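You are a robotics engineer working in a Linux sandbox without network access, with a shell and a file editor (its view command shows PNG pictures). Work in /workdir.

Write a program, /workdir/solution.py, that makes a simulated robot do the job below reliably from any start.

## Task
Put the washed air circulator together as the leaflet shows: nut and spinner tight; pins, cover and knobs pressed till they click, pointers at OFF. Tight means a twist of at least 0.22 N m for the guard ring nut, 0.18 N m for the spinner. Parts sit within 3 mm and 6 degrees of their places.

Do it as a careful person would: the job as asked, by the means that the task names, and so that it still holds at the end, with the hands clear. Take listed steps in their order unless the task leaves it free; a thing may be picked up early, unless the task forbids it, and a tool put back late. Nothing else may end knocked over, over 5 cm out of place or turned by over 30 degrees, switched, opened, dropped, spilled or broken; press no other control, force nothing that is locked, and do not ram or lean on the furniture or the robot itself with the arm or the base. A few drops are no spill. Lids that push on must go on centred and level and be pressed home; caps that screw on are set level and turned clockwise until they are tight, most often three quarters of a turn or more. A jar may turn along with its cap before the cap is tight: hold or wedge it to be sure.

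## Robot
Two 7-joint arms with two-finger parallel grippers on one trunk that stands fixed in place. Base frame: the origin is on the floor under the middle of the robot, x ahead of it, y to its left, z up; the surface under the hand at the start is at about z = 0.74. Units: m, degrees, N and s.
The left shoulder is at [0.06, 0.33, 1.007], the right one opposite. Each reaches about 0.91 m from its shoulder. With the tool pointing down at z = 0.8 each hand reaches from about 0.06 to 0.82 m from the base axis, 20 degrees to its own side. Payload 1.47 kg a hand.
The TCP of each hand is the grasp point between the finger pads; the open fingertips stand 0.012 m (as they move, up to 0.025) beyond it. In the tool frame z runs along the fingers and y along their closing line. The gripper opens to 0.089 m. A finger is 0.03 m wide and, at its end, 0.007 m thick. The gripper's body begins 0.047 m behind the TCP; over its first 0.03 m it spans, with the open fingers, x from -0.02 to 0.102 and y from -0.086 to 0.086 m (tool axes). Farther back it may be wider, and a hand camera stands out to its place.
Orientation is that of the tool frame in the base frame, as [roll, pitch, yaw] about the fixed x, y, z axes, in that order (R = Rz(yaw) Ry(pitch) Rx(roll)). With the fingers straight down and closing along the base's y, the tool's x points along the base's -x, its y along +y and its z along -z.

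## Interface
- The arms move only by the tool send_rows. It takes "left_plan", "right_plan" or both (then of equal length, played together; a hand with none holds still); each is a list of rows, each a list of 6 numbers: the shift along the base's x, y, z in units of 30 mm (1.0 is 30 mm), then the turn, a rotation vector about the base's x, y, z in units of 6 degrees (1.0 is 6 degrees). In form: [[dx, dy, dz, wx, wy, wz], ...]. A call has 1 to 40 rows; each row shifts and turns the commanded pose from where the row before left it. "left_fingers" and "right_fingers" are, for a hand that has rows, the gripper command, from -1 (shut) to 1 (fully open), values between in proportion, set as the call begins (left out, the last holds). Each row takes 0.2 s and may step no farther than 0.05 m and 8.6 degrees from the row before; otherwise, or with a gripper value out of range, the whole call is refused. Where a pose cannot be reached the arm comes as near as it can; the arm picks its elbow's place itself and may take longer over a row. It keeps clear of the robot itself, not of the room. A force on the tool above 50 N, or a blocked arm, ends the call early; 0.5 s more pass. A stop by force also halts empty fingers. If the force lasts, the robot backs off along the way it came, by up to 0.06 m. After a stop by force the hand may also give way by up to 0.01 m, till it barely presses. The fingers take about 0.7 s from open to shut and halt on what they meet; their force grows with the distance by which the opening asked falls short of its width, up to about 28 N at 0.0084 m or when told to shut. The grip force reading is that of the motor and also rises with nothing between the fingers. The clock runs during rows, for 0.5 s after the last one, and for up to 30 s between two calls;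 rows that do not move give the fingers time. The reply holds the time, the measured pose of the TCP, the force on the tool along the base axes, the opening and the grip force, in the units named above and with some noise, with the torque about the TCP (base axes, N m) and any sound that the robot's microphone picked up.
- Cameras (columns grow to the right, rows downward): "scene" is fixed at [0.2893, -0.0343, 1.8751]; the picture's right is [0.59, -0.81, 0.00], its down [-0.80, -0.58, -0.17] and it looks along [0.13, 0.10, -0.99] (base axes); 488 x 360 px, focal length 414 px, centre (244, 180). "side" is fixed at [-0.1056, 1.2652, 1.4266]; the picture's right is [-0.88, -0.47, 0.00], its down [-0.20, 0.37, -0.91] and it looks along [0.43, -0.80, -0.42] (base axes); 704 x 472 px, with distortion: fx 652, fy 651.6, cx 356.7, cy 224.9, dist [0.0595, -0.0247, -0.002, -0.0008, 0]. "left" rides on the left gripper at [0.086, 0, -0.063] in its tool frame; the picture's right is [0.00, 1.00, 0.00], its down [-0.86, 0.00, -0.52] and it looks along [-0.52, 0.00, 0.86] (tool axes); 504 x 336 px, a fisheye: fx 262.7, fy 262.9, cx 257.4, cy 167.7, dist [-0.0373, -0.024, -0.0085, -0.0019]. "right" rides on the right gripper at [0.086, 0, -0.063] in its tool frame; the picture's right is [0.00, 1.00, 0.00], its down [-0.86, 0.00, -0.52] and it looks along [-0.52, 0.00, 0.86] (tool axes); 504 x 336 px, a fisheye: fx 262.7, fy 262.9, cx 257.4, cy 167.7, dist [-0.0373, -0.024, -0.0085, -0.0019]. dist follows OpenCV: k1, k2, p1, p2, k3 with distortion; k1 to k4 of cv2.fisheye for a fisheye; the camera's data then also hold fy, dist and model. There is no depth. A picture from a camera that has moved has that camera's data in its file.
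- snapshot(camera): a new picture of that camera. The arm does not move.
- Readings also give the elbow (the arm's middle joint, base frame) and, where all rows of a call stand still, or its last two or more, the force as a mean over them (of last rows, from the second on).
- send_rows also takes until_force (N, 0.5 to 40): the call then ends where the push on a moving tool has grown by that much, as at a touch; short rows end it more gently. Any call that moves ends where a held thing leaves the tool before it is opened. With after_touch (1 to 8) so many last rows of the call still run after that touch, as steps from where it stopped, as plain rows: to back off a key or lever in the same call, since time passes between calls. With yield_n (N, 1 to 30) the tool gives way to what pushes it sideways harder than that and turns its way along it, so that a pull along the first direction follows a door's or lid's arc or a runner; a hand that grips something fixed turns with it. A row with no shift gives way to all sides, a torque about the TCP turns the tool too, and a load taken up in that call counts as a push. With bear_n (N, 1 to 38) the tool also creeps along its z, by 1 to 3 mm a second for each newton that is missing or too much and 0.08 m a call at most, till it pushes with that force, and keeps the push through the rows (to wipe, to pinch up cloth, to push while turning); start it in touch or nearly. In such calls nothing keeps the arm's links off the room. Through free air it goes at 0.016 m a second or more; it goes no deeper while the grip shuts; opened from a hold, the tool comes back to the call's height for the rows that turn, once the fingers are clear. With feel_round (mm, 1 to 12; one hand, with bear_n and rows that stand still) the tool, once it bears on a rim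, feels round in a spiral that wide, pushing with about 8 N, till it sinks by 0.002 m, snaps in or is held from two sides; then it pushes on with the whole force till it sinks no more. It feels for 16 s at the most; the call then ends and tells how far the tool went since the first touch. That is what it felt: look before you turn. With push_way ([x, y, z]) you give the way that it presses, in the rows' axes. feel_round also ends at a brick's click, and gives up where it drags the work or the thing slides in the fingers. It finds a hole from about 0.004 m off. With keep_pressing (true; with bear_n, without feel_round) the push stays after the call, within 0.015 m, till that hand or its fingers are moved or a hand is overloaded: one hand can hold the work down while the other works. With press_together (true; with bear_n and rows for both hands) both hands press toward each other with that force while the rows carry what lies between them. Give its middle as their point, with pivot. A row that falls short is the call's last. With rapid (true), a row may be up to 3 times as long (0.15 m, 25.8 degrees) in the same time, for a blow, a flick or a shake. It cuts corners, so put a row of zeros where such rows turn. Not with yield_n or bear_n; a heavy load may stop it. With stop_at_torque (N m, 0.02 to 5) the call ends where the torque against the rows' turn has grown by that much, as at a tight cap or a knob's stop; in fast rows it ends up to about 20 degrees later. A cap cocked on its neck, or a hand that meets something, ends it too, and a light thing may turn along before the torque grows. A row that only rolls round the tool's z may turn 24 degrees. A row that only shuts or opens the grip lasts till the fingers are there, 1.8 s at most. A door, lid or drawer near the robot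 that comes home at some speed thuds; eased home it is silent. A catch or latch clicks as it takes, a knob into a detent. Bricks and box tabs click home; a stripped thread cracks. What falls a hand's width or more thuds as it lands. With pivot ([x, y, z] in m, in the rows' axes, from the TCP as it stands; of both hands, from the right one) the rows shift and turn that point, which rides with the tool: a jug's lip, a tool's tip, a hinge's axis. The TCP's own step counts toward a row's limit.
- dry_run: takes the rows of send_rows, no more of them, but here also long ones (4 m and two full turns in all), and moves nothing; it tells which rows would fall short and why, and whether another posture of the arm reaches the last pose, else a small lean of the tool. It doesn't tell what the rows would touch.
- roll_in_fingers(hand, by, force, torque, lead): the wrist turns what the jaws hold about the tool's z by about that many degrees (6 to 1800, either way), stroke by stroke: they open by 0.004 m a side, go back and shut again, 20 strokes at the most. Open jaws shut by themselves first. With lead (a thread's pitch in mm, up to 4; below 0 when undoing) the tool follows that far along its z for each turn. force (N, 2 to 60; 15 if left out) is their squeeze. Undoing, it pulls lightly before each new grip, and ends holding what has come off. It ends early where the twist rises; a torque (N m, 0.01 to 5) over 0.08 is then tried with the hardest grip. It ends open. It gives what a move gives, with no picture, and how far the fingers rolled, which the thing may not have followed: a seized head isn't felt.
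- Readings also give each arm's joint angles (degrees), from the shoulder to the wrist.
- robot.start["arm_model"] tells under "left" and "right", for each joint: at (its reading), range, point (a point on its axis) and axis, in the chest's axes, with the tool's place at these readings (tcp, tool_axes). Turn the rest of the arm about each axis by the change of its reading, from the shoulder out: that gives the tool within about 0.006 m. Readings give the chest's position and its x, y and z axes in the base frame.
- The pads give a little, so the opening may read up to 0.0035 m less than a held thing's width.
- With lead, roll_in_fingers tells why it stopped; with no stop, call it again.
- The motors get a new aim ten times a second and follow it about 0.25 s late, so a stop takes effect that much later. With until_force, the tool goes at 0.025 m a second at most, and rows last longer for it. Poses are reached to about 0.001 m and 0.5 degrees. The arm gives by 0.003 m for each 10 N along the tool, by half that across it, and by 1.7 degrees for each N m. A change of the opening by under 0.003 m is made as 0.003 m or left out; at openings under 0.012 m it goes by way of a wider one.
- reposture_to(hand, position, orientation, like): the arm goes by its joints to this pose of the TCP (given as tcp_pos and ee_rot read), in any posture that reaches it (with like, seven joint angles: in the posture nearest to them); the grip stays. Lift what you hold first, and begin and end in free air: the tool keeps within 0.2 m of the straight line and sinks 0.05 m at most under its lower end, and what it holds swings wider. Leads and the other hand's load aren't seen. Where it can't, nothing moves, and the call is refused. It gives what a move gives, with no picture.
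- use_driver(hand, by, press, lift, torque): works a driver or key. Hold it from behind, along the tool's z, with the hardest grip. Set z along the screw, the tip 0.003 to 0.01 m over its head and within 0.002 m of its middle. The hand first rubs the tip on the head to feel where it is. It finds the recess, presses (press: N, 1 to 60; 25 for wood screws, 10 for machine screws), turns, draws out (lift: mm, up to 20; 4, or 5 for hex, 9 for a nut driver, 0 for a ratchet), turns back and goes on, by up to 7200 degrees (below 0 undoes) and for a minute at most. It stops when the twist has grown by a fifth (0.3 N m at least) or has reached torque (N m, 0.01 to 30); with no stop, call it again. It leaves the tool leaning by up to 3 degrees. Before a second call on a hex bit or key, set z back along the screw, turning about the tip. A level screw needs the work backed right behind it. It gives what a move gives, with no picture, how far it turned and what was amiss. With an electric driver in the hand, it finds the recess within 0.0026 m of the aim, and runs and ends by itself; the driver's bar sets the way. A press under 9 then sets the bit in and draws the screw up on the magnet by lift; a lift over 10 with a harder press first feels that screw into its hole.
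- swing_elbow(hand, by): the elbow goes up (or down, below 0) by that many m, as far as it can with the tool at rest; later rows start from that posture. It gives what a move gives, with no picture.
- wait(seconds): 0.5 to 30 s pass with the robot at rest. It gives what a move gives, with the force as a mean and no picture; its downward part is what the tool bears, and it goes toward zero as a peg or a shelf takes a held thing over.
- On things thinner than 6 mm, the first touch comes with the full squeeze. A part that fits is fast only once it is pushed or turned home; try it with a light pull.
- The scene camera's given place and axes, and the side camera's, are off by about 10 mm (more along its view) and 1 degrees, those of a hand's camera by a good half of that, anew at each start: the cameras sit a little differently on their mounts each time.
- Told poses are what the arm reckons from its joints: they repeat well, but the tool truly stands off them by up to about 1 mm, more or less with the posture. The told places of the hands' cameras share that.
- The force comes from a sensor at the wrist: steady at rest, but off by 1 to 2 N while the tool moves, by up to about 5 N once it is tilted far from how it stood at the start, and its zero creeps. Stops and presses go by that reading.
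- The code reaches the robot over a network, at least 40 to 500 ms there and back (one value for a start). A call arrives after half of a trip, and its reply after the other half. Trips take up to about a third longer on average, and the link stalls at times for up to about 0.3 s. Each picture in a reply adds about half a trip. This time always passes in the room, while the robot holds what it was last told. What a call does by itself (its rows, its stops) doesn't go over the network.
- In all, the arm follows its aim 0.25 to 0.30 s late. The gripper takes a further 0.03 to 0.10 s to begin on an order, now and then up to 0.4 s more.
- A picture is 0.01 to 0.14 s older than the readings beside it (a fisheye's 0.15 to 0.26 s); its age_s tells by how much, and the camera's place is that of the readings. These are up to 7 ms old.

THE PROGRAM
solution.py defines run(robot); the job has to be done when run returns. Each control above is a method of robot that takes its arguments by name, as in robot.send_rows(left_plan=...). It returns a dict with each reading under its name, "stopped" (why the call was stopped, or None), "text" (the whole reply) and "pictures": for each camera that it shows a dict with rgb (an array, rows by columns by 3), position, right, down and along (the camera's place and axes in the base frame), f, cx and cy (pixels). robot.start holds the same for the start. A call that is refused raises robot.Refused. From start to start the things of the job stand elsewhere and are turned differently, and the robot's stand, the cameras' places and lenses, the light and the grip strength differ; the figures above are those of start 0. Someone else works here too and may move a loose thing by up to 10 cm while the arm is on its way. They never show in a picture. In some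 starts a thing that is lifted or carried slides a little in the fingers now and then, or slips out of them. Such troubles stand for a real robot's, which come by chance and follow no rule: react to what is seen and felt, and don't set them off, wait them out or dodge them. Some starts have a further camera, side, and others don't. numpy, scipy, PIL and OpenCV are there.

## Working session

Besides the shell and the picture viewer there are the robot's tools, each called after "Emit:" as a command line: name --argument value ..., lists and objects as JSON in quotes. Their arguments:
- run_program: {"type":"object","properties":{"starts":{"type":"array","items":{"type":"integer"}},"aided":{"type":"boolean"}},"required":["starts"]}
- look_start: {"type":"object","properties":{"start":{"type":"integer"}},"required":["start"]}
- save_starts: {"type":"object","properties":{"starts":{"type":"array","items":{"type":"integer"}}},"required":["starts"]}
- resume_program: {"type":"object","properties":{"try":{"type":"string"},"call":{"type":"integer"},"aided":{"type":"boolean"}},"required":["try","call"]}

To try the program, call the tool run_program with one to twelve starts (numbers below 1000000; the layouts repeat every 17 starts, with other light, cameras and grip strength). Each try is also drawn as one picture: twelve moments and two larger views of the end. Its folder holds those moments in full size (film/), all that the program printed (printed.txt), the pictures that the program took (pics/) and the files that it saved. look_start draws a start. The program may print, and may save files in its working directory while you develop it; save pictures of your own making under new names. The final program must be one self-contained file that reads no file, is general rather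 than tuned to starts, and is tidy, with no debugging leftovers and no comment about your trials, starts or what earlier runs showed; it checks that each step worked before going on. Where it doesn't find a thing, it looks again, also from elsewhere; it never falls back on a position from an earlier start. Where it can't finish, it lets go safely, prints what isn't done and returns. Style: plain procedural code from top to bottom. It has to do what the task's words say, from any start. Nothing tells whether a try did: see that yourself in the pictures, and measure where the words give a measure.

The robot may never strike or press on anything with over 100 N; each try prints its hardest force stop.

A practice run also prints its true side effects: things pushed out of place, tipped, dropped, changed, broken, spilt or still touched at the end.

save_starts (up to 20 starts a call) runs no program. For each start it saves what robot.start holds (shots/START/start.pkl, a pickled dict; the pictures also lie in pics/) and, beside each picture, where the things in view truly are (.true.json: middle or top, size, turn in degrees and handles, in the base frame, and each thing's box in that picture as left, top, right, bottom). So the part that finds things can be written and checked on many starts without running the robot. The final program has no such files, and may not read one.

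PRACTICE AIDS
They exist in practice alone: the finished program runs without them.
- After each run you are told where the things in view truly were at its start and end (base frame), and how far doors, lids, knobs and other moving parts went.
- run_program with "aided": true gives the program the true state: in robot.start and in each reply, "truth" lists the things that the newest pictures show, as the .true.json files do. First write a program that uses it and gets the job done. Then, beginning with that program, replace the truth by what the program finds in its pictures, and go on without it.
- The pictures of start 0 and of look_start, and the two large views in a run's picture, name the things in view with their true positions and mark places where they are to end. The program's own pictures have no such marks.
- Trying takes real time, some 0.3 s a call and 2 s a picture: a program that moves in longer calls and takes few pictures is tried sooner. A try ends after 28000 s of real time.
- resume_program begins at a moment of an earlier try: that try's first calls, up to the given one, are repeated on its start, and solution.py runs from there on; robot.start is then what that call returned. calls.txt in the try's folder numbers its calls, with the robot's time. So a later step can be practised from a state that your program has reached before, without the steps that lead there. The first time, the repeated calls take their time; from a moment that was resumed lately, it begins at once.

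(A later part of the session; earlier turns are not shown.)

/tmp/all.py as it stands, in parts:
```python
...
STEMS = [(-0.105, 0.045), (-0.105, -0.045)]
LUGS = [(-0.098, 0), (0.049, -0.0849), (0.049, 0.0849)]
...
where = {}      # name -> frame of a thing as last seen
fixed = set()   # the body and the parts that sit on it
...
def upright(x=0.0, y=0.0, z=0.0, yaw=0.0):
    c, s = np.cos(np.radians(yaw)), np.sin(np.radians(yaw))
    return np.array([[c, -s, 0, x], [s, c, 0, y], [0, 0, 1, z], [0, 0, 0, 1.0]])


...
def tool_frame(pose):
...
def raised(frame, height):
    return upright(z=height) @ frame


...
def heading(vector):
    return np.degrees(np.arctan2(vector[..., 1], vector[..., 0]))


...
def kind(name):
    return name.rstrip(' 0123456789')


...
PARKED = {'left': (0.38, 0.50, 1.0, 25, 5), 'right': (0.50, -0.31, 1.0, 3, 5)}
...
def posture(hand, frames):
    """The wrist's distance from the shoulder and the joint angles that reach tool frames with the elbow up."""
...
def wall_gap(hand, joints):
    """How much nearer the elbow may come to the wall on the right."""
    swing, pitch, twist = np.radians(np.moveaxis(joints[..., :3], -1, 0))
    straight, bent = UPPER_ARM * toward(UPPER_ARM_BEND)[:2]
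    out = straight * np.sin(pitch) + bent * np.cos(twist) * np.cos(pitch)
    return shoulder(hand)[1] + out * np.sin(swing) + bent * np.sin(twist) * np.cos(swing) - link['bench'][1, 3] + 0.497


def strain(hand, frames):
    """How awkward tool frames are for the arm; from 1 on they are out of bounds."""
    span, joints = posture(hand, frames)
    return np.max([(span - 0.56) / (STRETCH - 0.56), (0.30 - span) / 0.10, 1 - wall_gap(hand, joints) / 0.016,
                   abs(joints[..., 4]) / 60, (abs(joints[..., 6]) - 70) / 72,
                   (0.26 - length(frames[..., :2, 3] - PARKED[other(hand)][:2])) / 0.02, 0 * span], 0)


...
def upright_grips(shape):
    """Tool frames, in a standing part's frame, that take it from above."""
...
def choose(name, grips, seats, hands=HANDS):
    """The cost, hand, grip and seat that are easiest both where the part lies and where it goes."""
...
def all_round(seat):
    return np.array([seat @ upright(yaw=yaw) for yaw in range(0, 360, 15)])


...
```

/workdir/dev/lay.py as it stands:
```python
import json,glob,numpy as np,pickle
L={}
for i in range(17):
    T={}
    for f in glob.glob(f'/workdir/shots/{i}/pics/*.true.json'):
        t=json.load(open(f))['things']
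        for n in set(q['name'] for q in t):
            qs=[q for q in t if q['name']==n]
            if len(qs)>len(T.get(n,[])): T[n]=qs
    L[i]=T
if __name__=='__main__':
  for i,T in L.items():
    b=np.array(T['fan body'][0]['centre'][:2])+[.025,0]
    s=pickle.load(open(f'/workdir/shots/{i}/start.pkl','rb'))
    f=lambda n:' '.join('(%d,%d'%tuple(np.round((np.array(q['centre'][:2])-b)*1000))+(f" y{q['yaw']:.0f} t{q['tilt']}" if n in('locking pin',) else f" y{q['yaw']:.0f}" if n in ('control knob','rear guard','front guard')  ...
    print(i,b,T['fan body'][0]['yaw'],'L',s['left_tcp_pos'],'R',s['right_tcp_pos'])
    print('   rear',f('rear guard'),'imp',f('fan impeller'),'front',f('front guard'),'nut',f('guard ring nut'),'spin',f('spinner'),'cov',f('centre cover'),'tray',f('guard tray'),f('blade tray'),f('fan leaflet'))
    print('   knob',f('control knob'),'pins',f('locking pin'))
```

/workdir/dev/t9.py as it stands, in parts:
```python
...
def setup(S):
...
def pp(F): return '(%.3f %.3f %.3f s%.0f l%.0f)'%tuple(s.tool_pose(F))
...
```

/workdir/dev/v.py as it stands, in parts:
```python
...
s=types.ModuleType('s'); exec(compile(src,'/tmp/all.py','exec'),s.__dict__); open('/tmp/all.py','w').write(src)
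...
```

```bash
cd /workdir; cat src/j_pins.py src/k_job.py; cat dev/tail.py dev/mk.sh
```

```text
# ---------------------------------------------------------------- the pins

PINS = [name for name in PARTS if kind(name) == 'pin']
DICE = np.random.default_rng(0)


def sockets():
    return [frame for name, frame in where.items() if kind(name) == 'socket']


def pin_hand(name):
    return 'left' if where[name][1, 3] > 0.15 else 'right'


def pin_from(name, views):
    """How a pin lies or stands where its head was seen, and the share of its edges that agree."""
    head = apply(where[name], HEAD)
    guesses = [lying(upright(*head[:2], floor(head), yaw)) for yaw in range(0, 360, 30)]
    guesses += [raised(frame, 0.003) for frame in sockets() if length((frame[:3, 3] - head)[:2]) < 0.02]
    fits = [max((refit(name, guess, views, (8, 5, 3, 2)) for guess in guesses), key=lambda found: found[1])]
    frame = fits[0][0]
    if not stands(frame) and clearance(apply(frame, np.outer([0, 0.004, 0.008], UP)), PINS).min() < 0.002:
        fits += [refit(name, lying(bed(frame), tilt), views, (8, 5, 3, 2)) for tilt in (8, 14, 20, 26)]
    return max(fits, key=lambda found: found[1])


def study_pins(name):
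    """Looks closely at a pin, and at the sockets and other pins that lie near it."""
    hand = pin_hand(name)
    call_on(hand)
    point = apply(where[name], HEAD)
    views = [look(hand, point, 0.17, turn, lean) for turn, lean in ((55, 0), (-55, 0), (0, 30))]
    for socket in [thing for thing in where if kind(thing) == 'socket' and length(where[thing][:3, 3] - point) < 0.1]:
        frame, share = fit('socket', where[socket], views, SLIDE, (5, 3, 2))
        if share > 0.5:
            where[socket] = frame
    for near in [pin for pin in PINS if pin in set(where) - fixed and length(apply(where[pin], HEAD) - point) < 0.07]:
        frame, share = pin_from(near, views)
        if share > 0.4:
            where[near] = frame
        elif near == name:
            del where[name]
            raise Setback('the pin is not where it was')


def bed(frame):
    """The upright frame on the floor under a lying pin's head, with the stem along its -x."""
    head = apply(frame, HEAD)
    return upright(*head[:2], floor(head), heading(frame[:3, 2]))


def slanted_grips():
    """Tool frames, in a lying pin's frame, that take its head from so far behind that it can be turned upright."""
    grips = [tips_at(np.array([0.002, 0, 0.0015]), 180, lean, 0.014, -0.015) for lean in (57, 62, 52)]
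    return inverse(lying(np.eye(4))) @ np.array(grips)


# Ways to pinch a lying pin: across its head, end to end, and by the head's two faces above the stem. Each has the hand's
# turn from the pin's axis, the width, the two spots to be pressed, and how far the fingertips may go past them.
PINCHES = [(turn + flip, width, np.array(spots), depths) for turn, width, spots, depths in (
    (0, 0.014, [(0, -0.007, 0.02), (0, 0.007, 0.02)], (0.0015, 0.008)),
    (90, 0.027, [(0, 0, 0), (0, 0, 0.027)], (0.0015, 0.008)),
    (90, 0.014, [(-0.006, 0, 0.013), (-0.006, 0, 0.027)], (0.002, 0.003))) for flip in (0, 180)]


def pin_grips(settings, hand, name, turn, width, spots):
    """Costs, tool frames and gaps of grips on a lying pin; in a narrow place only a corner of the pads gets round it.

    The settings are the hand's skew and lean, how far the spots lie in from the pads' tips and off their middle,
    and how far along the head it is taken. The fingers' slanted backs may wedge the tray aside a little.
    """
    pin, (skew, lean, deep, offset, along) = where[name], settings
    spots = apply(pin, spots + np.outer(along * (turn % 180 == 0), UP)[:, None])
    frames = tool_frame(np.c_[spots.mean(1), heading(pin[:3, 2]) + turn + skew, lean])
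    corners = [(0, side * radius, z) for side in (-1, 1) for radius, z in ((0.003, 0.027 - width), (0.007, 0.013), (0.007, 0.027))]
    across = apply(inverse(frames) @ pin, corners)[..., 1]
    frames[:, :3, 3] = apply(frames, np.c_[-offset, (across.max(1) + across.min(1)) / 2, deep - fingertip(width)][:, None])[:, 0]
    gaps, on_pad, shut = np.ptp(across, axis=1) + 0.004, apply(inverse(frames), spots), finger_points(width, 0.003, 0.27)
    points = apply(frames, shut + np.sign(shut * [0, 1, 0]) * (gaps - width)[:, None, None] / 2)
    margins = [np.minimum(0.015 - abs(on_pad[..., 0]), fingertip(width) - on_pad[..., 2]).min(1),
               clearance(np.hstack([points, apply(frames, shut)]), fixed | {name}).min(1),
               3 * (points[..., 2].min(1) - bed(pin)[2, 3]),
               clearance(apply(frames, hand_points(width, 0.03)[len(finger_points(width, 0.03)):]), [name], True).min(1)]
    costs = (np.maximum(1 - np.array(margins) / 0.0045, 0) ** 2).sum(0)
    return costs + 0.3 * burden(strain(hand, frames)) + abs(skew) / 100 + abs(lean) / 300, frames, gaps


def any_grip(hand, name):
    """The tool frame, width and gap that get round a lying pin best, whichever way it then sits in the fingers."""
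    options = []
    for *pinch, depths in PINCHES[:6 if where[name][2, 2] > -0.05 else 4]:
        bounds = [(-25, 25), (-30, 56), depths, (-0.0135, 0.0135), (-0.005, 0.005)]
        best = differential_evolution(lambda settings: pin_grips(settings, hand, name, *pinch)[0], bounds, maxiter=25, popsize=12,
                                      seed=DICE, polish=False, updating='deferred', vectorized=True)
        costs, frames, gaps = pin_grips(best.x[:, None], hand, name, *pinch)
        options.append((costs[0] + DICE.uniform(0, 0.2), frames[0], pinch[1], gaps[0]))
    return min(options, key=lambda option: option[0])[1:]


def lay_out(name):
    """Takes a lying pin from wherever it is and lays it in the open, with its stem pointing away from the right arm."""
    hand = pin_hand(name)
    frame, width, gap = any_grip(hand, name)
    grip, slanted = inverse(lying(bed(where[name]))) @ frame, slanted_grips()[0]
    points = [apply(where['tray 1'], (x, y, 0.004)) for x in (-0.03, 0.02, 0.07) for y in (-0.07, 0, 0.07)]
    turns_off = np.array([0, 15, -15, 30, -30, 60, -60, 90, -90, 135, -135, 180])
    spots = np.array([lying(upright(*point, bearing('right', point) + 180 + turn)) for point in points for turn in turns_off])
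    costs = 3 * burden(strain(hand, spots @ grip), crowding(spots @ grip, width, width + 0.02, [name]))
    costs += np.minimum(burden(strain('right', spots @ slanted), crowding(spots @ slanted, 0.014, 0.04, [name])), 8)
    spot = spots[np.argmin(costs + np.tile(abs(turns_off), len(points)) / 30)]
    call_on(hand)
    fingers(hand, gap)
    travel(hand, raised(frame, 0.04))
    grasp(hand, name, frame, width, 0.0015, 0.002)
    if glide(hand, raised(aim[hand], 0.005), step=0.002, rest=2) or push(hand)[2] < -1.2:
        glide(hand, frame, step=0.002)
        let_go(hand)
        raise Setback('the pin does not come free')
    lift(hand, 0.025)
    travel(hand, raised(spot @ grip, 0.025))
    settle(hand, raised(spot @ grip, 0.012))
    bear_down(hand, raised(spot @ grip, -0.006), 2)
    let_go(hand, spot)


def stand_up(name):
    """Stands a lying pin in a free socket."""
    taken = [frame[:3, 3] for pin, frame in where.items() if pin in PINS and stands(frame)]
    free = [frame for frame in sockets() if all(length(frame[:3, 3] - point) > 0.015 for point in taken)]
    seats = np.vstack([all_round(raised(frame, 0.010)) for frame in free])
    for _ in range(3):
        cost, hand, grip, seat = choose(name, slanted_grips(), seats, ['right'])
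        if cost < 3.2 and where[name][2, 2] > -0.05:
            pick(hand, name, grip)
            insert(hand, seat, 0.006, 0.0025)
            return let_go(hand, raised(seat, -0.007))
        lay_out(name)
        study_pins(name)
    raise Setback('the pin does not come to lie in the open')


def next_pin(name):
    """Gives the name to the handiest loose pin: one that stands, else the one with most room round it."""
    find(name)
    ring = 0.02 * toward(np.arange(0, 360, 30.0))
    best = max((pin for pin in PINS if pin in where and pin not in fixed),
               key=lambda pin: stands(where[pin]) + np.minimum(clearance(apply(where[pin], HEAD) + ring, [pin]), 0.01).mean())
    where[best], where[name] = where[name], where[best]


# ---------------------------------------------------------------- the steps of the leaflet

def bring(name, seats, depth, slack):
    """Takes a part from where it was last seen to one of its seats, given in the body's frame. Returns the hand and the seat."""
    _, hand, grip, seat = choose(name, upright_grips(kind(name)), where['body'] @ seats)
    if not hand:
        raise Setback(f'there is no way to take the {kind(name)}')
    seat = inverse(where['body']) @ seat
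    locate(hand)
    pick(hand, name, grip)
    insert(hand, where['body'] @ seat, depth, slack)
    return hand, where['body'] @ seat


def install(name, seats, depth, slack=0.002):
    hand, seat = bring(name, seats, depth, slack)
    fixed.add(name)
    let_go(hand, seat)


def fit_knob(name):
    seat = upright(*STEMS[int(name[-1]) - 1], 0.028)[None]
    if name not in fixed:
        find(name)
        install(name, seat, 0.010)
    for _ in range(3):
        if name in fast:
            return
        view = look(link['hand'], apply(where[name], 0.017 * UP), 0.16, 0, 40)
        frame, share = read_pointer(where[name], view)
        if max(share, fit('knob', where[name], [view])[1]) < 0.35:
            forget(name)
            raise Setback('the knob is not on its stem')
        if share < 0.5 or abs(heading((inverse(where['body']) @ frame)[:3, 0])) < 4:
            return press(name)
        where[name] = frame
        install(name, seat, 0.010)
    raise Setback('the knob does not point at OFF')


def fit_rear_guard(name):
    if name not in fixed:
        find(name)
        install(name, upright(z=0.100)[None], 0.018)
    frame, share = fit(name, where[name], two_views(link['hand'], 0.12), FLAT)
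    if share < 0.4:
        raise Setback('the rear guard is not seen on its place')
    where[name] = frame


def fit_nut(name):
    if name not in turns:
        find(name)
        install(name, all_round(upright(z=0.110)), 0.008)
        turns[name] = 0
    tighten(name, 0.0013, 0.109, 0.22)
    where[name] = on_body(z=0.103)


def fit_impeller(name):
    if name not in fixed:
        find(name)
        install(name, all_round(upright(z=0.124)), 0.037)


def fit_spinner(name):
    if name not in turns:
        find(name)
        install(name, all_round(upright(z=0.157)), 0.004, 0.0015)
        turns[name] = 0
    tighten(name, 0.0012, 0.155, 0.18)
    where[name] = on_body(z=0.150)


def fit_front_guard(name):
    seat = inverse(where['body']) @ raised(where['rear guard'], 0.036)
    lugs = [(x, y, 0) for x, y in LUGS]
    if name not in fixed:
        find(name)
        install(name, seat[None], 0.005)
    for allowed in (0.0022, 0.0026, 0.003):
        frame, share = fit(name, where[name], two_views(link['hand'], 0.14), FLAT)
        if share < 0.4:
            raise Setback('the front guard is not seen on its place')
        where[name] = frame
        if length(apply(frame, lugs) - apply(where['body'] @ seat, lugs)).max() < allowed:
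            return
        install(name, seat[None], 0.005)
    raise Setback('the lugs of the guards do not meet')


def work_in(hand, name):
    """Works a pin that is in the front guard's lug on into the rear guard's, moving the loose front guard round about."""
    seat, clicks = raised(load(hand), (where['rear guard'] - load(hand))[2, 3] + 0.037), link['clicks']
    for shift in PROBES:
        probe(hand, shift @ seat, 10)
        if (load(hand) - seat)[2, 3] < 0.002:
            bear_down(hand, raised(tool(hand), -0.01 * (link['clicks'] == clicks)), 20, 0.003)
            fixed.add(name)
            if link['clicks'] > clicks:
                fast.add(name)
            return let_go(hand)
    raise Setback('the pin does not go into the rear guard')


def fit_pin(name):
    if name not in fixed:
        next_pin(name)
        study_pins(name)
        if not stands(where[name]):
            stand_up(name)
            study_pins(name)
        if not stands(where[name]):
            raise Setback('the pin does not stand in its socket')
        seat = inverse(where['body']) @ where['front guard'] @ upright(*LUGS[PINS.index(name)], 0.006)
        work_in(bring(name, all_round(seat), 0.003, 0.0015)[0], name)
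    if name not in fast:
        press(name)


def fit_cover(name):
    if name not in fixed:
        find(name)
        install(name, all_round(inverse(where['body']) @ raised(where['front guard'], 0.048)), 0.006, 0.004)
    if name not in fast:
        press(name)


# ---------------------------------------------------------------- the job

def put_back(hand):
    """Returns the held part to where it was taken."""
    back = where[held[hand][0]] @ inverse(held[hand][1])
    lift(hand, 0.02)
    travel(hand, raised(back, 0.03))
    settle(hand, raised(back, 0.015))
    bear_down(hand, raised(back, -0.004))
    let_go(hand)


def recover():
    """Frees the hand at work after a setback."""
    hand = link['hand']
    if wall_gap(hand, reading(hand, 'joint angles')) < -0.01:
        note(link['robot'].swing_elbow(hand=hand, by=0.1))
    aim[hand] = tool(hand)
    if holds(hand):
        return put_back(hand)
    if hand in held:
        forget(held.pop(hand)[0])
    if room(hand, aim[hand]) < 0.02:
        fingers(hand, min(reading(hand, 'opening') + 0.006, WIDE))
        lift(hand, 0.03)


def set_down():
    """Lowers a part that is still held onto whatever lies below it, and lets go."""
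    hand = link['hand']
    if holds(hand):
        glide(hand, raised(aim[hand], TABLE - load(hand)[2, 3]), step=0.005, until_force=4)
        let_go(hand)


def persist(step, *arguments, tries=7):
    """Does a step, and after a setback frees the hand and does it again. Tells whether it worked."""
    for attempt in range(tries):
        try:
            if attempt:
                recover()
            step(*arguments)
            return True
        except (Setback, link['robot'].Refused) as trouble:
            print(f'Setback: {trouble}')
    return False


def run(robot):
    link.update(robot=robot, hand='left')
    note(robot.start)
    fixed.add('body')
    for hand in HANDS:
        aim[hand], mount[hand] = tool(hand), np.zeros(6)
    ready = persist(find_body, tries=2) and all(persist(calibrate, hand) and persist(survey, hand) for hand in HANDS)
    steps = {'knob 1': fit_knob, 'knob 2': fit_knob, 'rear guard': fit_rear_guard, 'nut': fit_nut, 'impeller': fit_impeller,
             'spinner': fit_spinner, 'front guard': fit_front_guard, **dict.fromkeys(PINS, fit_pin), 'cover': fit_cover}
    for name in list(steps):
        if not (ready and persist(steps[name], name)):
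            break
        del steps[name]
    if steps and ready:
        persist(recover, tries=2)
        persist(set_down, tries=1)
    for hand in HANDS if ready else ():
        persist(park, hand, tries=2)
    print('Not done: ' + ', '.join(steps) if steps else 'The air circulator is put together.')


# ======================= development log (not part of the program)
import pickle, functools, time, traceback
DEV = dict(log=open('log.txt', 'w'), snaps=[], depth=0, truth=[], calls=0)
np.set_printoptions(precision=1, suppress=True, linewidth=200)
DEV_NAMES={'fan body':'body','rear guard':'rear guard','fan impeller':'impeller','front guard':'front guard','guard ring nut':'nut','spinner':'spinner','centre cover':'cover','locking pin':'pin','control knob':'knob','guard tray':'tray','blade tray':'tray'}
def dlog(*a):
    print('%6.1f'%link['reply'].get('time_s',0) if 'reply' in link else '', '#%d'%DEV['calls'], ' '*DEV['depth'], *a, file=DEV['log']); DEV['log'].flush()
def dtruth(k,F):
    out=[]; k={'pointer':'knob','rim':'rear guard'}.get(k,k)
    for t in DEV['truth']:
        if DEV_NAMES.get(t['name'])!=k: continue
        c=np.array(t['centre'],float); h={'body':.161,'rear guard':.041,'front guard':.054,'knob':.0165,'nut':.014,'spinner':.018,'cover':.018,'impeller':.026,'pin':.027,'tray':.02}[k]
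        off={'body':0.025,'rear guard':-0.0043,'front guard':0.009,'impeller':-0.0033}.get(k,0)
        mine=apply(F,[-off,0,h/2]); out.append((length(mine-c),'err %s true %s yaw %s/%.0f tilt %s/%.0f'%((mine-c)*1000,t['centre'],t['yaw'],heading(F[:3,2]) if F[2,2]<0.7 else heading(F[:3,0])-90,t['tilt'],np.degrees(np.arccos(np.clip(F[2,2],-1,1))))))
    return min(out)[1] if out else ''
def dpose(F):
    p=tool_pose(F); return '(%.4f %.4f %.4f s%.0f l%.0f)'%tuple(p)
class DevRobot:
    def __init__(s,r): s.r=r; s.start=r.start; s.Refused=r.Refused
    def __getattr__(s,n):
        def f(**kw):
            DEV['calls']+=1
            r=getattr(s.r,n)(**kw)
            if n=='snapshot':
                p=dict(r['pictures'][kw['camera']]); DEV['truth']=r.get('truth') or []
                p.update(read={k:v for k,v in link['reply'].items() if k not in('pictures','text','truth')},truth=r.get('truth'),hand=kw['camera'],mount={h:m.copy() for h,m in mount.items()},where=dict(where),held=dict(held),call=DEV['calls'],fixed=set(fixed),bench=link.get('bench'),fast=set(fast),turns=dict(turns))
                p['rgb']=cv2.imencode('.jpg',p['rgb'],[cv2.IMWRITE_JPEG_QUALITY,97,cv2.IMWRITE_JPEG_SAMPLING_FACTOR,cv2.IMWRITE_JPEG_SAMPLING_FACTOR_444])[1]
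                with open('snaps.pks','ab') as g: pickle.dump(p,g)
                return r
            h=kw.get('hand') or ('left' if 'left_plan' in kw else 'right'); old=link['reply']; link['reply']=r
            ex={k:v for k,v in r.items() if k not in('stopped','text','time_s','chest position','chest axes','truth','pictures','stops so far') and not k.startswith(('left','right','stopped in'))}
            opts={k:v for k,v in kw.items() if not k.endswith('_plan') and k not in('hand','position','orientation','like')}
            dlog('.',n[:4],h[0],len(kw.get(h+'_plan',[])),opts or '',dpose(tool(h)),'F',r.get(h+'_mean force',r[h+'_wrist_force']),'Tz',r[h+'_torque'][2],'o',r[h+'_opening'],'q3 %.0f q7 %.0f'%tuple(r[h+'_joint angles'][i] for i in(2,6)),'ey %.3f'%r[h+'_elbow'][1],(r['stopped'] or '')[:150],ex or '')
            link['reply']=old
            return r
        return f
def dwrap(n,after=None):
    f=globals().get(n)
    if f is None: return
    @functools.wraps(f)
    def g(*a,**k):
        quiet=n in('fit','refit','choose')
        if not quiet: dlog('>',n,*[x for x in a if isinstance(x,(str,int,float))])
        DEV['depth']+=1
        try: r=f(*a,**k)
        except Exception as e: dlog('!',n,repr(e)); raise
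        finally: DEV['depth']-=1
        if after: after(r,*a,**k)
        return r
    globals()[n]=g
def dfit(r,name,frame,views,*a,**k):
    if not DEV.get('mute'): dlog('fit',name,'moved',(r[0]-frame)[:3,3]*1000,'share %.2f'%r[1],dtruth(kind(name),r[0]))
def dmute(n):
    f=globals()[n]
    def g(*a,**k):
        DEV['mute']=True
        try: return f(*a,**k)
        finally: DEV['mute']=False
    globals()[n]=g
dmute('sightings'); dmute('best_spot'); dmute('study_pins')
dwrap('study_pins',lambda r,n: [dlog('  ',p,dtruth('pin',where[p])) for p in PINS if p in where and p not in fixed])
dwrap('any_grip',lambda r,*a: dlog('  grip',dpose(r[0]),r[1:],'crowd',crowding(r[0],r[1],r[2],[a[1]],0.003),'strain',strain(a[0],r[0])))
dwrap('fit',dfit)
dwrap('choose',lambda r,*a,**k: dlog('choose',a[0],'cost %.2f'%r[0],*([r[1],dpose(where[a[0]]@r[2]),dpose(r[3]@r[2])] if r[1] else [])))
dwrap('survey',lambda r,*a,**k: dlog('  seen',*['%s(%.0f,%.0f)'%(n,*(1000*apply(inverse(where['body']),where[n][:3,3])[:2])) for n in PARTS if n in where and n not in fixed]))
dwrap('calibrate',lambda r,h: dlog('  mount',mount[h]*1000))
dwrap('regard',lambda r,h,**k: dlog('  in hand',held[h][1][:3,3]*1000,dtruth(kind(held[h][0]),load(h))))
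for n in [n for n in list(globals()) if n.startswith('fit_')]+'pick insert bring work_in caught let_go press tighten install find recover put_back stand_up lay_out locate grasp examine'.split(): dwrap(n)
dev_run=run
def run(robot):
    try: dev_run(DevRobot(robot))
    except Exception as e:
        dlog(traceback.format_exc()); print(repr(e))
cd /workdir; cat src/[a-z]_*.py dev/tail.py $@ > solution.py; python -c "import ast;ast.parse(open('solution.py').read())"
```

```bash
cd /workdir/dev; cat t34.py; cat t9.py | head -60; cat mock.py
```

```text
from t9 import *
for S in map(int,sys.argv[1:]):
    setup(S); B=s.where['body']; s.fixed.add('body')
    for m,z in (('rear guard',.1),('nut',.103),('impeller',.124),('spinner',.15),('front guard',.136)): s.where[m]=B@s.upright(z=z); s.fixed.add(m)
    for i in (1,2): s.where[f'knob {i}']=B@s.upright(*s.STEMS[i-1],0.026); s.fixed.add(f'knob {i}')
    for m in s.PINS: s.where.pop(m,0)
    for lug in (0,1,2):
      for k in (0,2):
        s.where['pin 1']=s.raised(s.where[f'socket {k}'],0.003)
        c,h,g,seat=s.choose('pin 1',s.upright_grips('pin'),s.all_round(s.where['front guard']@s.upright(*s.LUGS[lug],0.006)))
        A,Bb=s.where['pin 1']@g,seat@g
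        if c>1.5: print(S,'lug',lug,'socket',k,'%.1f'%c,h,pp(A),pp(Bb),'strain %.2f %.2f'%(s.strain(h,A),s.strain(h,Bb)),'crowd',s.crowding(np.array([A,Bb]),0.014,0.022,['pin 1']),'room %.4f'%s.clearance(s.apply(Bb,s.hand_points(0.022,0.005)),['pin 1'],True).min())
from v import *
from lay import L
def setup(S):
    s.link['robot']=types.SimpleNamespace(start=pickle.load(open(f'/workdir/shots/{S}/start.pkl','rb'))); s.note(s.link['robot'].start); s.where.clear(); s.fixed.clear()
    T=[t for ts in L[S].values() for t in ts]; cnt={}
    for k,F,t in truth_frames(T):
        if k=='tray': n='tray %d'%(t['name']=='guard tray')
        elif k in('knob','pin'): cnt[k]=cnt.get(k,0)+1; n=f'{k} {cnt[k]}'
        else: n=k
        s.where[n]=F
    s.link['bench']=s.where['body']
    for i,a in enumerate(s.SOCKETS): s.where[f'socket {i}']=s.where['tray 1']@s.upright(*a,0.004)
def pp(F): return '(%.3f %.3f %.3f s%.0f l%.0f)'%tuple(s.tool_pose(F))
if __name__=='__main__':
  for S in map(int,sys.argv[1:]):
    setup(S); print('layout',S)
    for n,seats in (('knob 1',s.upright(*s.STEMS[0],0.028)[None]),('knob 2',s.upright(*s.STEMS[1],0.028)[None]),('rear guard',s.upright(z=0.1)[None]),('nut',s.all_round(s.upright(z=.11))),('impeller',s.all_round(s.upright(z=.124))),('spinner',s.all_round(s.upright(z=.157))),('front guard',s.upright(z=.136)[None]),('cover',s.all_round(s.upright(z=.184)))):
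        t=time.time(); k=s.kind(n); r=s.choose(n,s.upright_grips(k),s.where['body']@seats,s.GRIPS[k][1])
        if len(r)<2: print('  ',n,'NONE'); continue
        c,h,g,seat=r; A,B=s.where[n]@g,seat@g
        print('  ',n.ljust(12),'%.2f'%c,h.ljust(5),pp(A),pp(B),'strain %.2f %.2f'%(s.strain(h,A),s.strain(h,B)),'crowd',s.crowding(np.array([A,B]),s.GRIPS[k][1],[n]),'%.1fs'%(time.time()-t)); s.where[n]=seat
# kinematic mock of the robot: catches logic errors and checks the travel paths
from t9 import *
import traceback
class Mock:
    class Refused(Exception): pass
    def __init__(m,st):
        m.start=st; m.F={h:s.tool(h) for h in s.HANDS}; m.q={h:s.reading(h,'joint angles') for h in s.HANDS}; m.o={h:0.0888 for h in s.HANDS}
        m.n=dict(rows=0,repo=0); m.gap=9; m.room=(9,); m.heard=None
    def wall(m,g,h,how):
        m.gap=min(m.gap,g)
        if g<-0.004: print('   wall %.4f'%g,STEP[0],h,how,pp(m.F[h]),m.q[h].round(),[f.name for f in traceback.extract_stack()][-8:-3])
    def reply(m):
        r=dict(stopped=None,heard=m.heard); m.heard=None
        for h in s.HANDS:
            r.update({h+'_tcp_pos':m.F[h][:3,3],h+'_ee_rot':Rotation.from_matrix(m.F[h][:3,:3]).as_euler('xyz',degrees=True),h+'_wrist_force':np.zeros(3),h+'_torque':np.zeros(3),h+'_opening':m.o[h],h+'_joint angles':m.q[h]})
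        return r
    def send_rows(m,**k):
        h='left' if 'left_plan' in k else 'right'; m.n['rows']+=1; assert 1<=len(k[h+'_plan'])<=40
        for row in k[h+'_plan']:
            row=np.array(row); assert s.length(row[:3])*0.03<=0.05,row; assert s.length(row[3:])*6<=8.6 or abs(abs(row[3:]@m.F[h][:3,2])-s.length(row[3:]))<1e-3,row
            G=np.eye(4); G[:3,:3]=Rotation.from_rotvec(row[3:]*6,degrees=True).as_matrix()@m.F[h][:3,:3]; G[:3,3]=m.F[h][:3,3]+0.03*row[:3]; m.F[h]=G
        m.q[h]=s.posture(h,m.F[h])[1]; m.wall(s.wall_gap(h,m.q[h]),h,'rows')
        if h+'_fingers' in k: m.o[h]=max((k[h+'_fingers']+1)/2*0.0888,WIDTH[0] if k[h+'_fingers']==-1 else 0)
        if PRESS[0] and m.o[h]==0 and m.F[h][2,3]<PRESS[0]: m.heard='snap'
        return m.reply()
    def reposture_to(m,hand,position,orientation,like):
        m.n['repo']+=1; J=np.linspace(m.q[hand],like,30); m.wall(s.wall_gap(hand,J).min(),hand,'repo')
        r=s.room(hand,s.reckon(hand,J)).min()
        if r<m.room[0]: m.room=(round(r,4),STEP[0],hand)
        m.q[hand]=np.array(like); m.F[hand]=s.nudge(np.r_[position,Rotation.from_euler('xyz',orientation,degrees=True).as_rotvec()]); return m.reply()
WIDTH=[0]; PRESS=[0]; STEP=['']
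s.snap=lambda h:dict(hand=h,told=s.tool(h)@s.CAMERA); s.fit=lambda n,f,*a,**k:(f,0.9); s.read_pointer=lambda f,v:(f,0.9); s.spots=lambda *a:[]
def wrap(n,pre,post=lambda:0):
    f=getattr(s,n)
    def g(*a,**k):
        pre(*a)
        try: return f(*a,**k)
        finally: post()
    setattr(s,n,g)
wrap('grasp',lambda h,n,f,w,*a:WIDTH.__setitem__(0,w),lambda:WIDTH.__setitem__(0,0))
wrap('press',lambda n:PRESS.__setitem__(0,s.where[n][2,3]+s.BULK[s.kind(n)][0][1]+0.028),lambda:PRESS.__setitem__(0,0))
def survey(hand,variant=0):
    s.call_on(hand)
    for y in (0.17,0.36): s.look(hand,s.on_bench(-0.07,s.SIDE[hand]*y,0.01)[:3,3],0.30,(0,35,-35)[variant%3],25)
def tighten(name,*a): s.locate('left'); s.fast.add(name)
def calibrate(hand):
    s.call_on(hand); point=s.on_body(-0.03,0,0.06)[:3,3]; way=np.sign(s.reading(hand,'joint angles')[6])*s.SIDE[hand] or 1
    for turn,lean in ((125,-5),(65,25),(0,45),(0,10),(-65,25),(-125,-5)): s.look(hand,point,0.23,way*turn,lean)
s.survey,s.tighten,s.calibrate,s.find_body=survey,tighten,calibrate,lambda:None
s.pin_from=lambda n,v:(s.where[n],0.9)
for n in [n for n in dir(s) if n.startswith('fit_')]: wrap(n,lambda name:STEP.__setitem__(0,name))
ch=s.choose
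def choose(n,*a):
    r=ch(n,*a)
    if r[1] and r[0]>2.5 and len(a)<3: print('   choose',n,'%.1f'%r[0],r[1],pp(s.where[n]@r[2]),pp(r[3]@r[2]),'strain %.2f %.2f'%(s.strain(r[1],s.where[n]@r[2]),s.strain(r[1],r[3]@r[2])))
    return r
s.choose=choose
for S in map(int,sys.argv[1:]):
    setup(S); s.held.clear(); s.fast.clear(); s.turns.clear(); m=Mock(s.link['robot'].start); t=time.time(); STEP[0]='start'
    try: s.run(m)
    except Exception as e: print(repr(e))
    print(S,m.n,'wall gap %.4f'%m.gap,'room',m.room,'%.0fs'%(time.time()-t),flush=True)
```

```bash
cd /workdir/dev; cat > t35.py <<'EOF'
from t9 import *
for S in map(int,sys.argv[1:]):
    setup(S); B=s.where['body']; s.fixed.add('body')
    for m,z in (('rear guard',.1),('nut',.103),('impeller',.124),('spinner',.15),('front guard',.136)): s.where[m]=B@s.upright(z=z); s.fixed.add(m)
    for i in (1,2): s.where[f'knob {i}']=B@s.upright(*s.STEMS[i-1],0.026); s.fixed.add(f'knob {i}')
    for m in s.PINS: s.where.pop(m,0)
    print(S,'body',B[:2,3].round(3),'yaw %.0f'%s.heading(B[:3,0]),'sockets',[s.where[f'socket {k}'][:2,3].round(3) for k in (0,2)])
    for park in ((0.5,-0.31),(0.3,-0.33)):
     s.PARKED['right']=park+(1.0,3,5)
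     print('  park',park,'gap',s.wall_gap('right',s.posture('right',s.tool_frame(s.PARKED['right']))[1]).round(3))
     for lug in (2,):
      for k in (0,1,2):
        s.where['pin 1']=s.raised(s.where[f'socket {k}'],0.003)
        c,h,g,seat=s.choose('pin 1',s.upright_grips('pin'),s.all_round(s.where['front guard']@s.upright(*s.LUGS[lug],0.006)))
        A,Bb=s.where['pin 1']@g,seat@g
        print('   lug',lug,'socket',k,'%.1f'%c,h,pp(A),pp(Bb),'strain %.2f %.2f'%(s.strain(h,A),s.strain(h,Bb)),'span %.3f %.3f'%(s.posture(h,A)[0],s.posture(h,Bb)[0]))
EOF
python t35.py 3 16 9 14 0
```

```text
3 body [0.72 0.14] yaw 0 sockets [array([ 0.57, -0.16]), array([ 0.57, -0.25])]
  park (0.5, -0.31) gap 0.022
   lug 2 socket 0 6.8 right (0.555 -0.163 0.790 s15 l56) (0.758 0.222 0.925 s45 l56) strain 0.12 1.11 span 0.311 0.644
   lug 2 socket 1 6.8 right (0.555 -0.208 0.790 s15 l56) (0.758 0.222 0.925 s45 l56) strain 0.04 1.11 span 0.299 0.644
   lug 2 socket 2 6.8 right (0.555 -0.253 0.790 s15 l56) (0.758 0.222 0.925 s45 l56) strain 0.16 1.11 span 0.293 0.644
  park (0.3, -0.33) gap 0.023
   lug 2 socket 0 0.8 left (0.566 -0.160 0.792 s-45 l24) (0.766 0.230 0.927 s45 l24) strain 0.04 0.52 span 0.535 0.599
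   lug 2 socket 1 0.8 left (0.566 -0.205 0.792 s-45 l24) (0.766 0.230 0.927 s45 l24) strain 0.10 0.52 span 0.567 0.599
   lug 2 socket 2 1.1 left (0.564 -0.248 0.792 s-45 l32) (0.764 0.228 0.927 s45 l32) strain 0.17 0.57 span 0.573 0.582
16 body [0.71 0.14] yaw -1 sockets [array([ 0.56, -0.16]), array([ 0.56, -0.25])]
  park (0.5, -0.31) gap 0.022
   lug 2 socket 0 6.5 right (0.547 -0.161 0.790 s14 l56) (0.753 0.221 0.925 s44 l56) strain 0.17 1.05 span 0.306 0.640
   lug 2 socket 1 6.5 right (0.546 -0.206 0.790 s14 l56) (0.753 0.221 0.925 s44 l56) strain 0.08 1.05 span 0.292 0.640
   lug 2 socket 2 6.5 right (0.545 -0.251 0.790 s14 l56) (0.753 0.221 0.925 s44 l56) strain 0.16 1.05 span 0.284 0.640
  park (0.3, -0.33) gap 0.023
   lug 2 socket 0 0.8 left (0.558 -0.158 0.792 s-46 l24) (0.762 0.229 0.927 s44 l24) strain 0.03 0.45 span 0.528 0.594
   lug 2 socket 1 0.8 left (0.557 -0.203 0.792 s-46 l24) (0.762 0.229 0.927 s44 l24) strain 0.04 0.45 span 0.560 0.594
   lug 2 socket 2 1.0 left (0.557 -0.248 0.792 s-46 l24) (0.762 0.229 0.927 s44 l24) strain 0.43 0.45 span 0.593 0.594
9 body [0.72 0.09] yaw 0 sockets [array([ 0.57, -0.21]), array([ 0.57, -0.3 ])]
  park (0.5, -0.31) gap 0.077
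   lug 2 socket 0 1.8 right (0.562 -0.217 0.791 s15 l48) (0.763 0.169 0.926 s45 l48) strain 0.07 0.94 span 0.300 0.631
   lug 2 socket 1 1.9 right (0.562 -0.262 0.791 s15 l48) (0.763 0.169 0.926 s45 l48) strain 0.23 0.94 span 0.295 0.631
   lug 2 socket 2 1.9 right (0.561 -0.305 0.791 s0 l48) (0.763 0.169 0.926 s45 l48) strain 0.11 0.94 span 0.289 0.631
  park (0.3, -0.33) gap 0.079
   lug 2 socket 0 1.0 left (0.568 -0.213 0.792 s-45 l32) (0.767 0.173 0.927 s45 l32) strain 0.08 0.57 span 0.550 0.603
   lug 2 socket 1 1.1 left (0.568 -0.258 0.792 s-45 l32) (0.767 0.173 0.927 s45 l32) strain 0.31 0.57 span 0.584 0.603
   lug 2 socket 2 1.6 left (0.568 -0.303 0.792 s-45 l32) (0.767 0.173 0.927 s45 l32) strain 0.77 0.57 span 0.618 0.603
14 body [0.72 0.09] yaw 0 sockets [array([ 0.57, -0.21]), array([ 0.57, -0.3 ])]
  park (0.5, -0.31) gap 0.077
   lug 2 socket 0 1.8 right (0.562 -0.217 0.791 s15 l48) (0.763 0.169 0.926 s45 l48) strain 0.07 0.94 span 0.300 0.631
   lug 2 socket 1 1.9 right (0.562 -0.262 0.791 s15 l48) (0.763 0.169 0.926 s45 l48) strain 0.23 0.94 span 0.295 0.631
   lug 2 socket 2 1.9 right (0.561 -0.305 0.791 s0 l48) (0.763 0.169 0.926 s45 l48) strain 0.12 0.94 span 0.288 0.631
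  park (0.3, -0.33) gap 0.079
   lug 2 socket 0 1.0 left (0.568 -0.213 0.792 s-45 l32) (0.767 0.173 0.927 s45 l32) strain 0.08 0.57 span 0.550 0.603
   lug 2 socket 1 1.1 left (0.568 -0.258 0.792 s-45 l32) (0.767 0.173 0.927 s45 l32) strain 0.31 0.57 span 0.583 0.603
   lug 2 socket 2 1.6 left (0.568 -0.303 0.792 s-45 l32) (0.767 0.173 0.927 s45 l32) strain 0.77 0.57 span 0.618 0.603
0 body [0.47 0.14] yaw 0 sockets [array([ 0.32, -0.17]), array([ 0.32, -0.26])]
  park (0.5, -0.31) gap 0.027
   lug 2 socket 0 1.0 left (0.308 -0.162 0.788 s165 l0) (0.527 0.233 0.923 s45 l0) strain 0.89 0.00 span 0.476 0.433
   lug 2 socket 1 1.2 right (0.320 -0.209 0.792 s105 l24) (0.519 0.225 0.927 s45 l24) strain 0.82 0.07 span 0.225 0.563
   lug 2 socket 2 1.4 right (0.320 -0.256 0.792 s-75 l24) (0.519 0.225 0.927 s45 l24) strain 0.90 0.07 span 0.226 0.563
  park (0.3, -0.33) gap 0.029
   lug 2 socket 0 1.1 right (0.323 -0.168 0.791 s-45 l16) (0.522 0.228 0.926 s45 l16) strain 0.67 0.52 span 0.233 0.599
   lug 2 socket 1 1.2 right (0.320 -0.209 0.792 s105 l24) (0.519 0.225 0.927 s45 l24) strain 0.82 0.07 span 0.225 0.563
   lug 2 socket 2 1.4 right (0.320 -0.256 0.792 s-75 l24) (0.519 0.225 0.927 s45 l24) strain 0.90 0.07 span 0.226 0.563
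```

```bash
cd /workdir/dev; cat > t36.py <<'EOF'
from t9 import *
park=tuple(map(float,sys.argv[1].split(',')))
for S in map(int,sys.argv[2:]):
    setup(S); B=s.where['body']; s.fixed.add('body'); s.PARKED['right']=park+(1.0,3,5); out=[]
    for n,seats in (('knob 1',s.upright(*s.STEMS[0],0.028)[None]),('knob 2',s.upright(*s.STEMS[1],0.028)[None]),('rear guard',s.upright(z=0.1)[None]),('nut',s.all_round(s.upright(z=.11))),('impeller',s.all_round(s.upright(z=.124))),('spinner',s.all_round(s.upright(z=.157))),('front guard',s.upright(z=.136)[None]),('cover',s.all_round(s.upright(z=.184)))):
        c,h,g,seat=s.choose(n,s.upright_grips(s.kind(n)),B@seats)
        out.append('%s %s%.1f'%(n[:3]+n[-1],h[0].upper(),c)); 
        if n!='cover': s.where[n]=seat; s.fixed.add(n)
    for m in s.PINS: s.where.pop(m,0)
    for lug in (0,1,2):
      o='lug%d'%lug
      for k in (0,2):
        s.where['pin 1']=s.raised(s.where[f'socket {k}'],0.003)
        c,h,g,seat=s.choose('pin 1',s.upright_grips('pin'),s.all_round(s.where['front guard']@s.upright(*s.LUGS[lug],0.006)))
        o+=' %s%.1f'%(h[0].upper(),c)
      out.append(o)
    print('%2d'%S,B[:2,3].round(2),' '.join(out),flush=True)
EOF
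(python t36.py 0.5,-0.31 $(seq 0 16) > /tmp/p1.txt &  python t36.py 0.3,-0.33 $(seq 0 16) > /tmp/p2.txt; wait); cat /tmp/p1.txt; echo; cat /tmp/p2.txt
```

```text
 0 [0.47 0.14] kno1 L0.5 kno2 L0.2 read L0.0 nutt L0.0 impr L0.4 spir L0.0 frod R0.1 covr L0.3 lug0 R0.4 R0.9 lug1 R0.4 R0.9 lug2 L1.0 R1.4
 1 [0.62 0.09] kno1 L0.0 kno2 R0.0 read L0.0 nutt R0.3 impr L0.0 spir R0.3 frod R0.4 covr L0.3 lug0 R0.0 R0.0 lug1 R1.0 R1.1 lug2 R1.3 R1.4
 2 [0.62 0.09] kno1 L0.3 kno2 R1.3 read L0.0 nutt R0.3 impr L0.0 spir L0.0 frod R0.4 covr R0.6 lug0 R0.0 R0.0 lug1 R1.0 R1.1 lug2 R1.3 R1.4
 3 [0.72 0.14] kno1 L0.9 kno2 R0.4 read L0.0 nutt R1.1 impr L0.3 spir L0.5 frod R1.0 covr L0.6 lug0 R0.9 R0.9 lug1 R1.9 R2.0 lug2 R6.8 R6.8
 4 [0.62 0.09] kno1 R6.4 kno2 R0.8 read L0.0 nutt R0.3 impr L0.0 spir R0.3 frod R0.4 covr L1.0 lug0 R0.0 R0.0 lug1 R1.0 R1.1 lug2 R1.3 R1.4
 5 [0.67 0.14] kno1 L0.0 kno2 R0.1 read L0.0 nutt R0.6 impr L0.1 spir L0.3 frod R0.7 covr L0.4 lug0 R0.6 R0.6 lug1 R1.7 R1.7 lug2 R1.7 R1.8
 6 [0.66 0.15] kno1 L0.0 kno2 R0.1 read L0.0 nutt L0.6 impr L0.0 spir L0.4 frod R0.8 covr L0.4 lug0 R0.7 R0.7 lug1 R1.6 R1.7 lug2 R1.7 R1.8
 7 [0.61 0.09] kno1 R0.6 kno2 R0.0 read L0.0 nutt R0.3 impr L0.0 spir L0.2 frod R0.4 covr R0.6 lug0 R0.0 R0.0 lug1 R1.0 R1.0 lug2 R1.3 R1.6
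 8 [0.47 0.14] kno1 R0.4 kno2 L0.0 read L0.0 nutt L0.0 impr L0.4 spir L0.0 frod R0.1 covr L0.3 lug0 R0.4 R0.9 lug1 R0.4 R0.9 lug2 L1.0 R1.4
 9 [0.72 0.09] kno1 R0.4 kno2 R0.1 read L0.0 nutt R0.7 impr L0.3 spir R0.7 frod R0.9 covr R1.0 lug0 R0.7 R0.7 lug1 R1.9 R1.9 lug2 R1.8 R1.9
10 [0.57 0.14] kno1 L0.0 kno2 R0.0 read L0.0 nutt L0.2 impr L0.0 spir L0.2 frod R0.4 covr L0.3 lug0 R0.0 R0.1 lug1 R0.7 R0.7 lug2 R1.5 R1.7
11 [0.67 0.09] kno1 R0.2 kno2 R0.0 read L0.0 nutt R0.5 impr L0.1 spir R0.5 frod R0.6 covr R0.8 lug0 R0.3 R0.3 lug1 R1.6 R1.6 lug2 R1.4 R1.4
12 [0.67 0.09] kno1 R0.2 kno2 R0.0 read L0.0 nutt R0.5 impr L0.1 spir R0.5 frod R0.6 covr L0.6 lug0 R0.3 R0.3 lug1 R1.6 R1.6 lug2 R1.4 R1.4
13 [0.67 0.14] kno1 L0.0 kno2 R0.1 read L0.0 nutt R0.7 impr L0.1 spir L0.1 frod R0.7 covr L0.4 lug0 R0.6 R0.6 lug1 R1.7 R1.7 lug2 R1.7 R1.8
14 [0.72 0.09] kno1 R0.5 kno2 R0.2 read L0.0 nutt R0.7 impr L0.3 spir R0.7 frod R0.9 covr L0.9 lug0 R0.7 R0.7 lug1 R1.9 R1.9 lug2 R1.8 R1.9
15 [0.67 0.09] kno1 R0.5 kno2 R0.0 read L0.0 nutt R0.5 impr L0.1 spir R0.5 frod R0.6 covr L0.6 lug0 R0.3 R0.3 lug1 R1.6 R1.6 lug2 R1.4 R1.4
16 [0.71 0.14] kno1 R1.1 kno2 R0.4 read L0.0 nutt R1.1 impr L0.2 spir L0.6 frod R1.0 covr L0.5 lug0 R0.9 R0.9 lug1 R1.8 R1.8 lug2 R6.5 R6.5

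 0 [0.47 0.14] kno1 L0.5 kno2 R0.3 read L0.0 nutt L0.0 impr L0.4 spir L0.0 frod R0.1 covr L0.3 lug0 R0.4 R0.9 lug1 R0.4 R0.9 lug2 R1.1 R1.4
 1 [0.62 0.09] kno1 L0.0 kno2 R0.0 read L0.0 nutt R0.3 impr L0.0 spir L0.3 frod R0.4 covr L0.3 lug0 R0.0 R0.0 lug1 R1.0 R1.1 lug2 R1.3 R1.4
 2 [0.62 0.09] kno1 L0.2 kno2 L0.7 read L0.0 nutt R0.3 impr L0.0 spir L0.0 frod R0.4 covr L0.3 lug0 R0.0 R0.0 lug1 R1.0 R1.1 lug2 R1.3 R1.4
 3 [0.72 0.14] kno1 L0.9 kno2 R0.4 read L0.0 nutt R1.1 impr L0.3 spir L0.5 frod R1.0 covr L0.6 lug0 L0.5 L0.8 lug1 L0.8 L0.9 lug2 L0.8 L1.1
 4 [0.62 0.09] kno1 R6.4 kno2 R0.8 read L0.0 nutt R0.3 impr L0.0 spir L0.0 frod R0.4 covr L1.0 lug0 R0.0 R0.0 lug1 R1.0 R1.1 lug2 R1.3 R1.4
 5 [0.67 0.14] kno1 L0.0 kno2 R0.1 read L0.0 nutt R0.6 impr L0.1 spir L0.3 frod R0.7 covr L0.4 lug0 L0.2 R0.6 lug1 L0.6 R1.7 lug2 L0.5 R1.8
 6 [0.66 0.15] kno1 L0.0 kno2 L0.0 read L0.0 nutt L0.6 impr L0.0 spir L0.4 frod R0.8 covr L0.4 lug0 L0.1 R0.7 lug1 L0.5 R1.7 lug2 L0.4 R1.8
 7 [0.61 0.09] kno1 L0.6 kno2 R0.0 read L0.0 nutt R0.3 impr L0.0 spir L0.2 frod R0.4 covr L0.3 lug0 R0.0 R0.0 lug1 R1.0 R1.0 lug2 R1.3 R1.6
 8 [0.47 0.14] kno1 R0.4 kno2 R0.0 read L0.0 nutt L0.0 impr L0.4 spir L0.0 frod R0.1 covr L0.3 lug0 R0.4 R0.9 lug1 R0.4 R0.9 lug2 R1.1 R1.4
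 9 [0.72 0.09] kno1 L0.1 kno2 R0.1 read L0.0 nutt R0.7 impr L0.3 spir R0.7 frod R0.9 covr L0.7 lug0 R0.7 R0.7 lug1 L1.0 L1.4 lug2 L1.0 L1.6
10 [0.57 0.14] kno1 L0.0 kno2 R0.0 read L0.0 nutt L0.2 impr L0.0 spir L0.1 frod R0.4 covr L0.3 lug0 R0.0 R0.1 lug1 R0.7 R0.7 lug2 R1.5 R1.7
11 [0.67 0.09] kno1 L0.0 kno2 R0.0 read L0.0 nutt R0.5 impr L0.1 spir R0.5 frod R0.6 covr L0.5 lug0 R0.3 R0.3 lug1 L1.0 R1.6 lug2 L0.8 R1.4
12 [0.67 0.09] kno1 L0.0 kno2 R0.0 read L0.0 nutt R0.5 impr L0.1 spir R0.5 frod R0.6 covr L0.4 lug0 R0.3 R0.3 lug1 L1.0 R1.6 lug2 L0.8 R1.4
13 [0.67 0.14] kno1 L0.0 kno2 L0.0 read L0.0 nutt R0.7 impr L0.1 spir L0.1 frod R0.7 covr L0.4 lug0 L0.2 R0.6 lug1 L0.6 R1.7 lug2 L0.5 R1.8
14 [0.72 0.09] kno1 R0.5 kno2 R0.2 read L0.0 nutt R0.7 impr L0.3 spir R0.7 frod R0.9 covr L0.9 lug0 R0.7 R0.7 lug1 L0.9 L1.4 lug2 L1.0 L1.6
15 [0.67 0.09] kno1 L0.0 kno2 R0.0 read L0.0 nutt R0.5 impr L0.1 spir R0.5 frod R0.6 covr L0.4 lug0 R0.3 R0.3 lug1 L1.0 R1.6 lug2 L0.8 R1.4
16 [0.71 0.14] kno1 R1.1 kno2 L0.1 read L0.0 nutt R1.1 impr L0.2 spir L0.6 frod R1.0 covr L0.5 lug0 L0.4 L0.8 lug1 L0.9 L0.9 lug2 L0.8 L1.0
```

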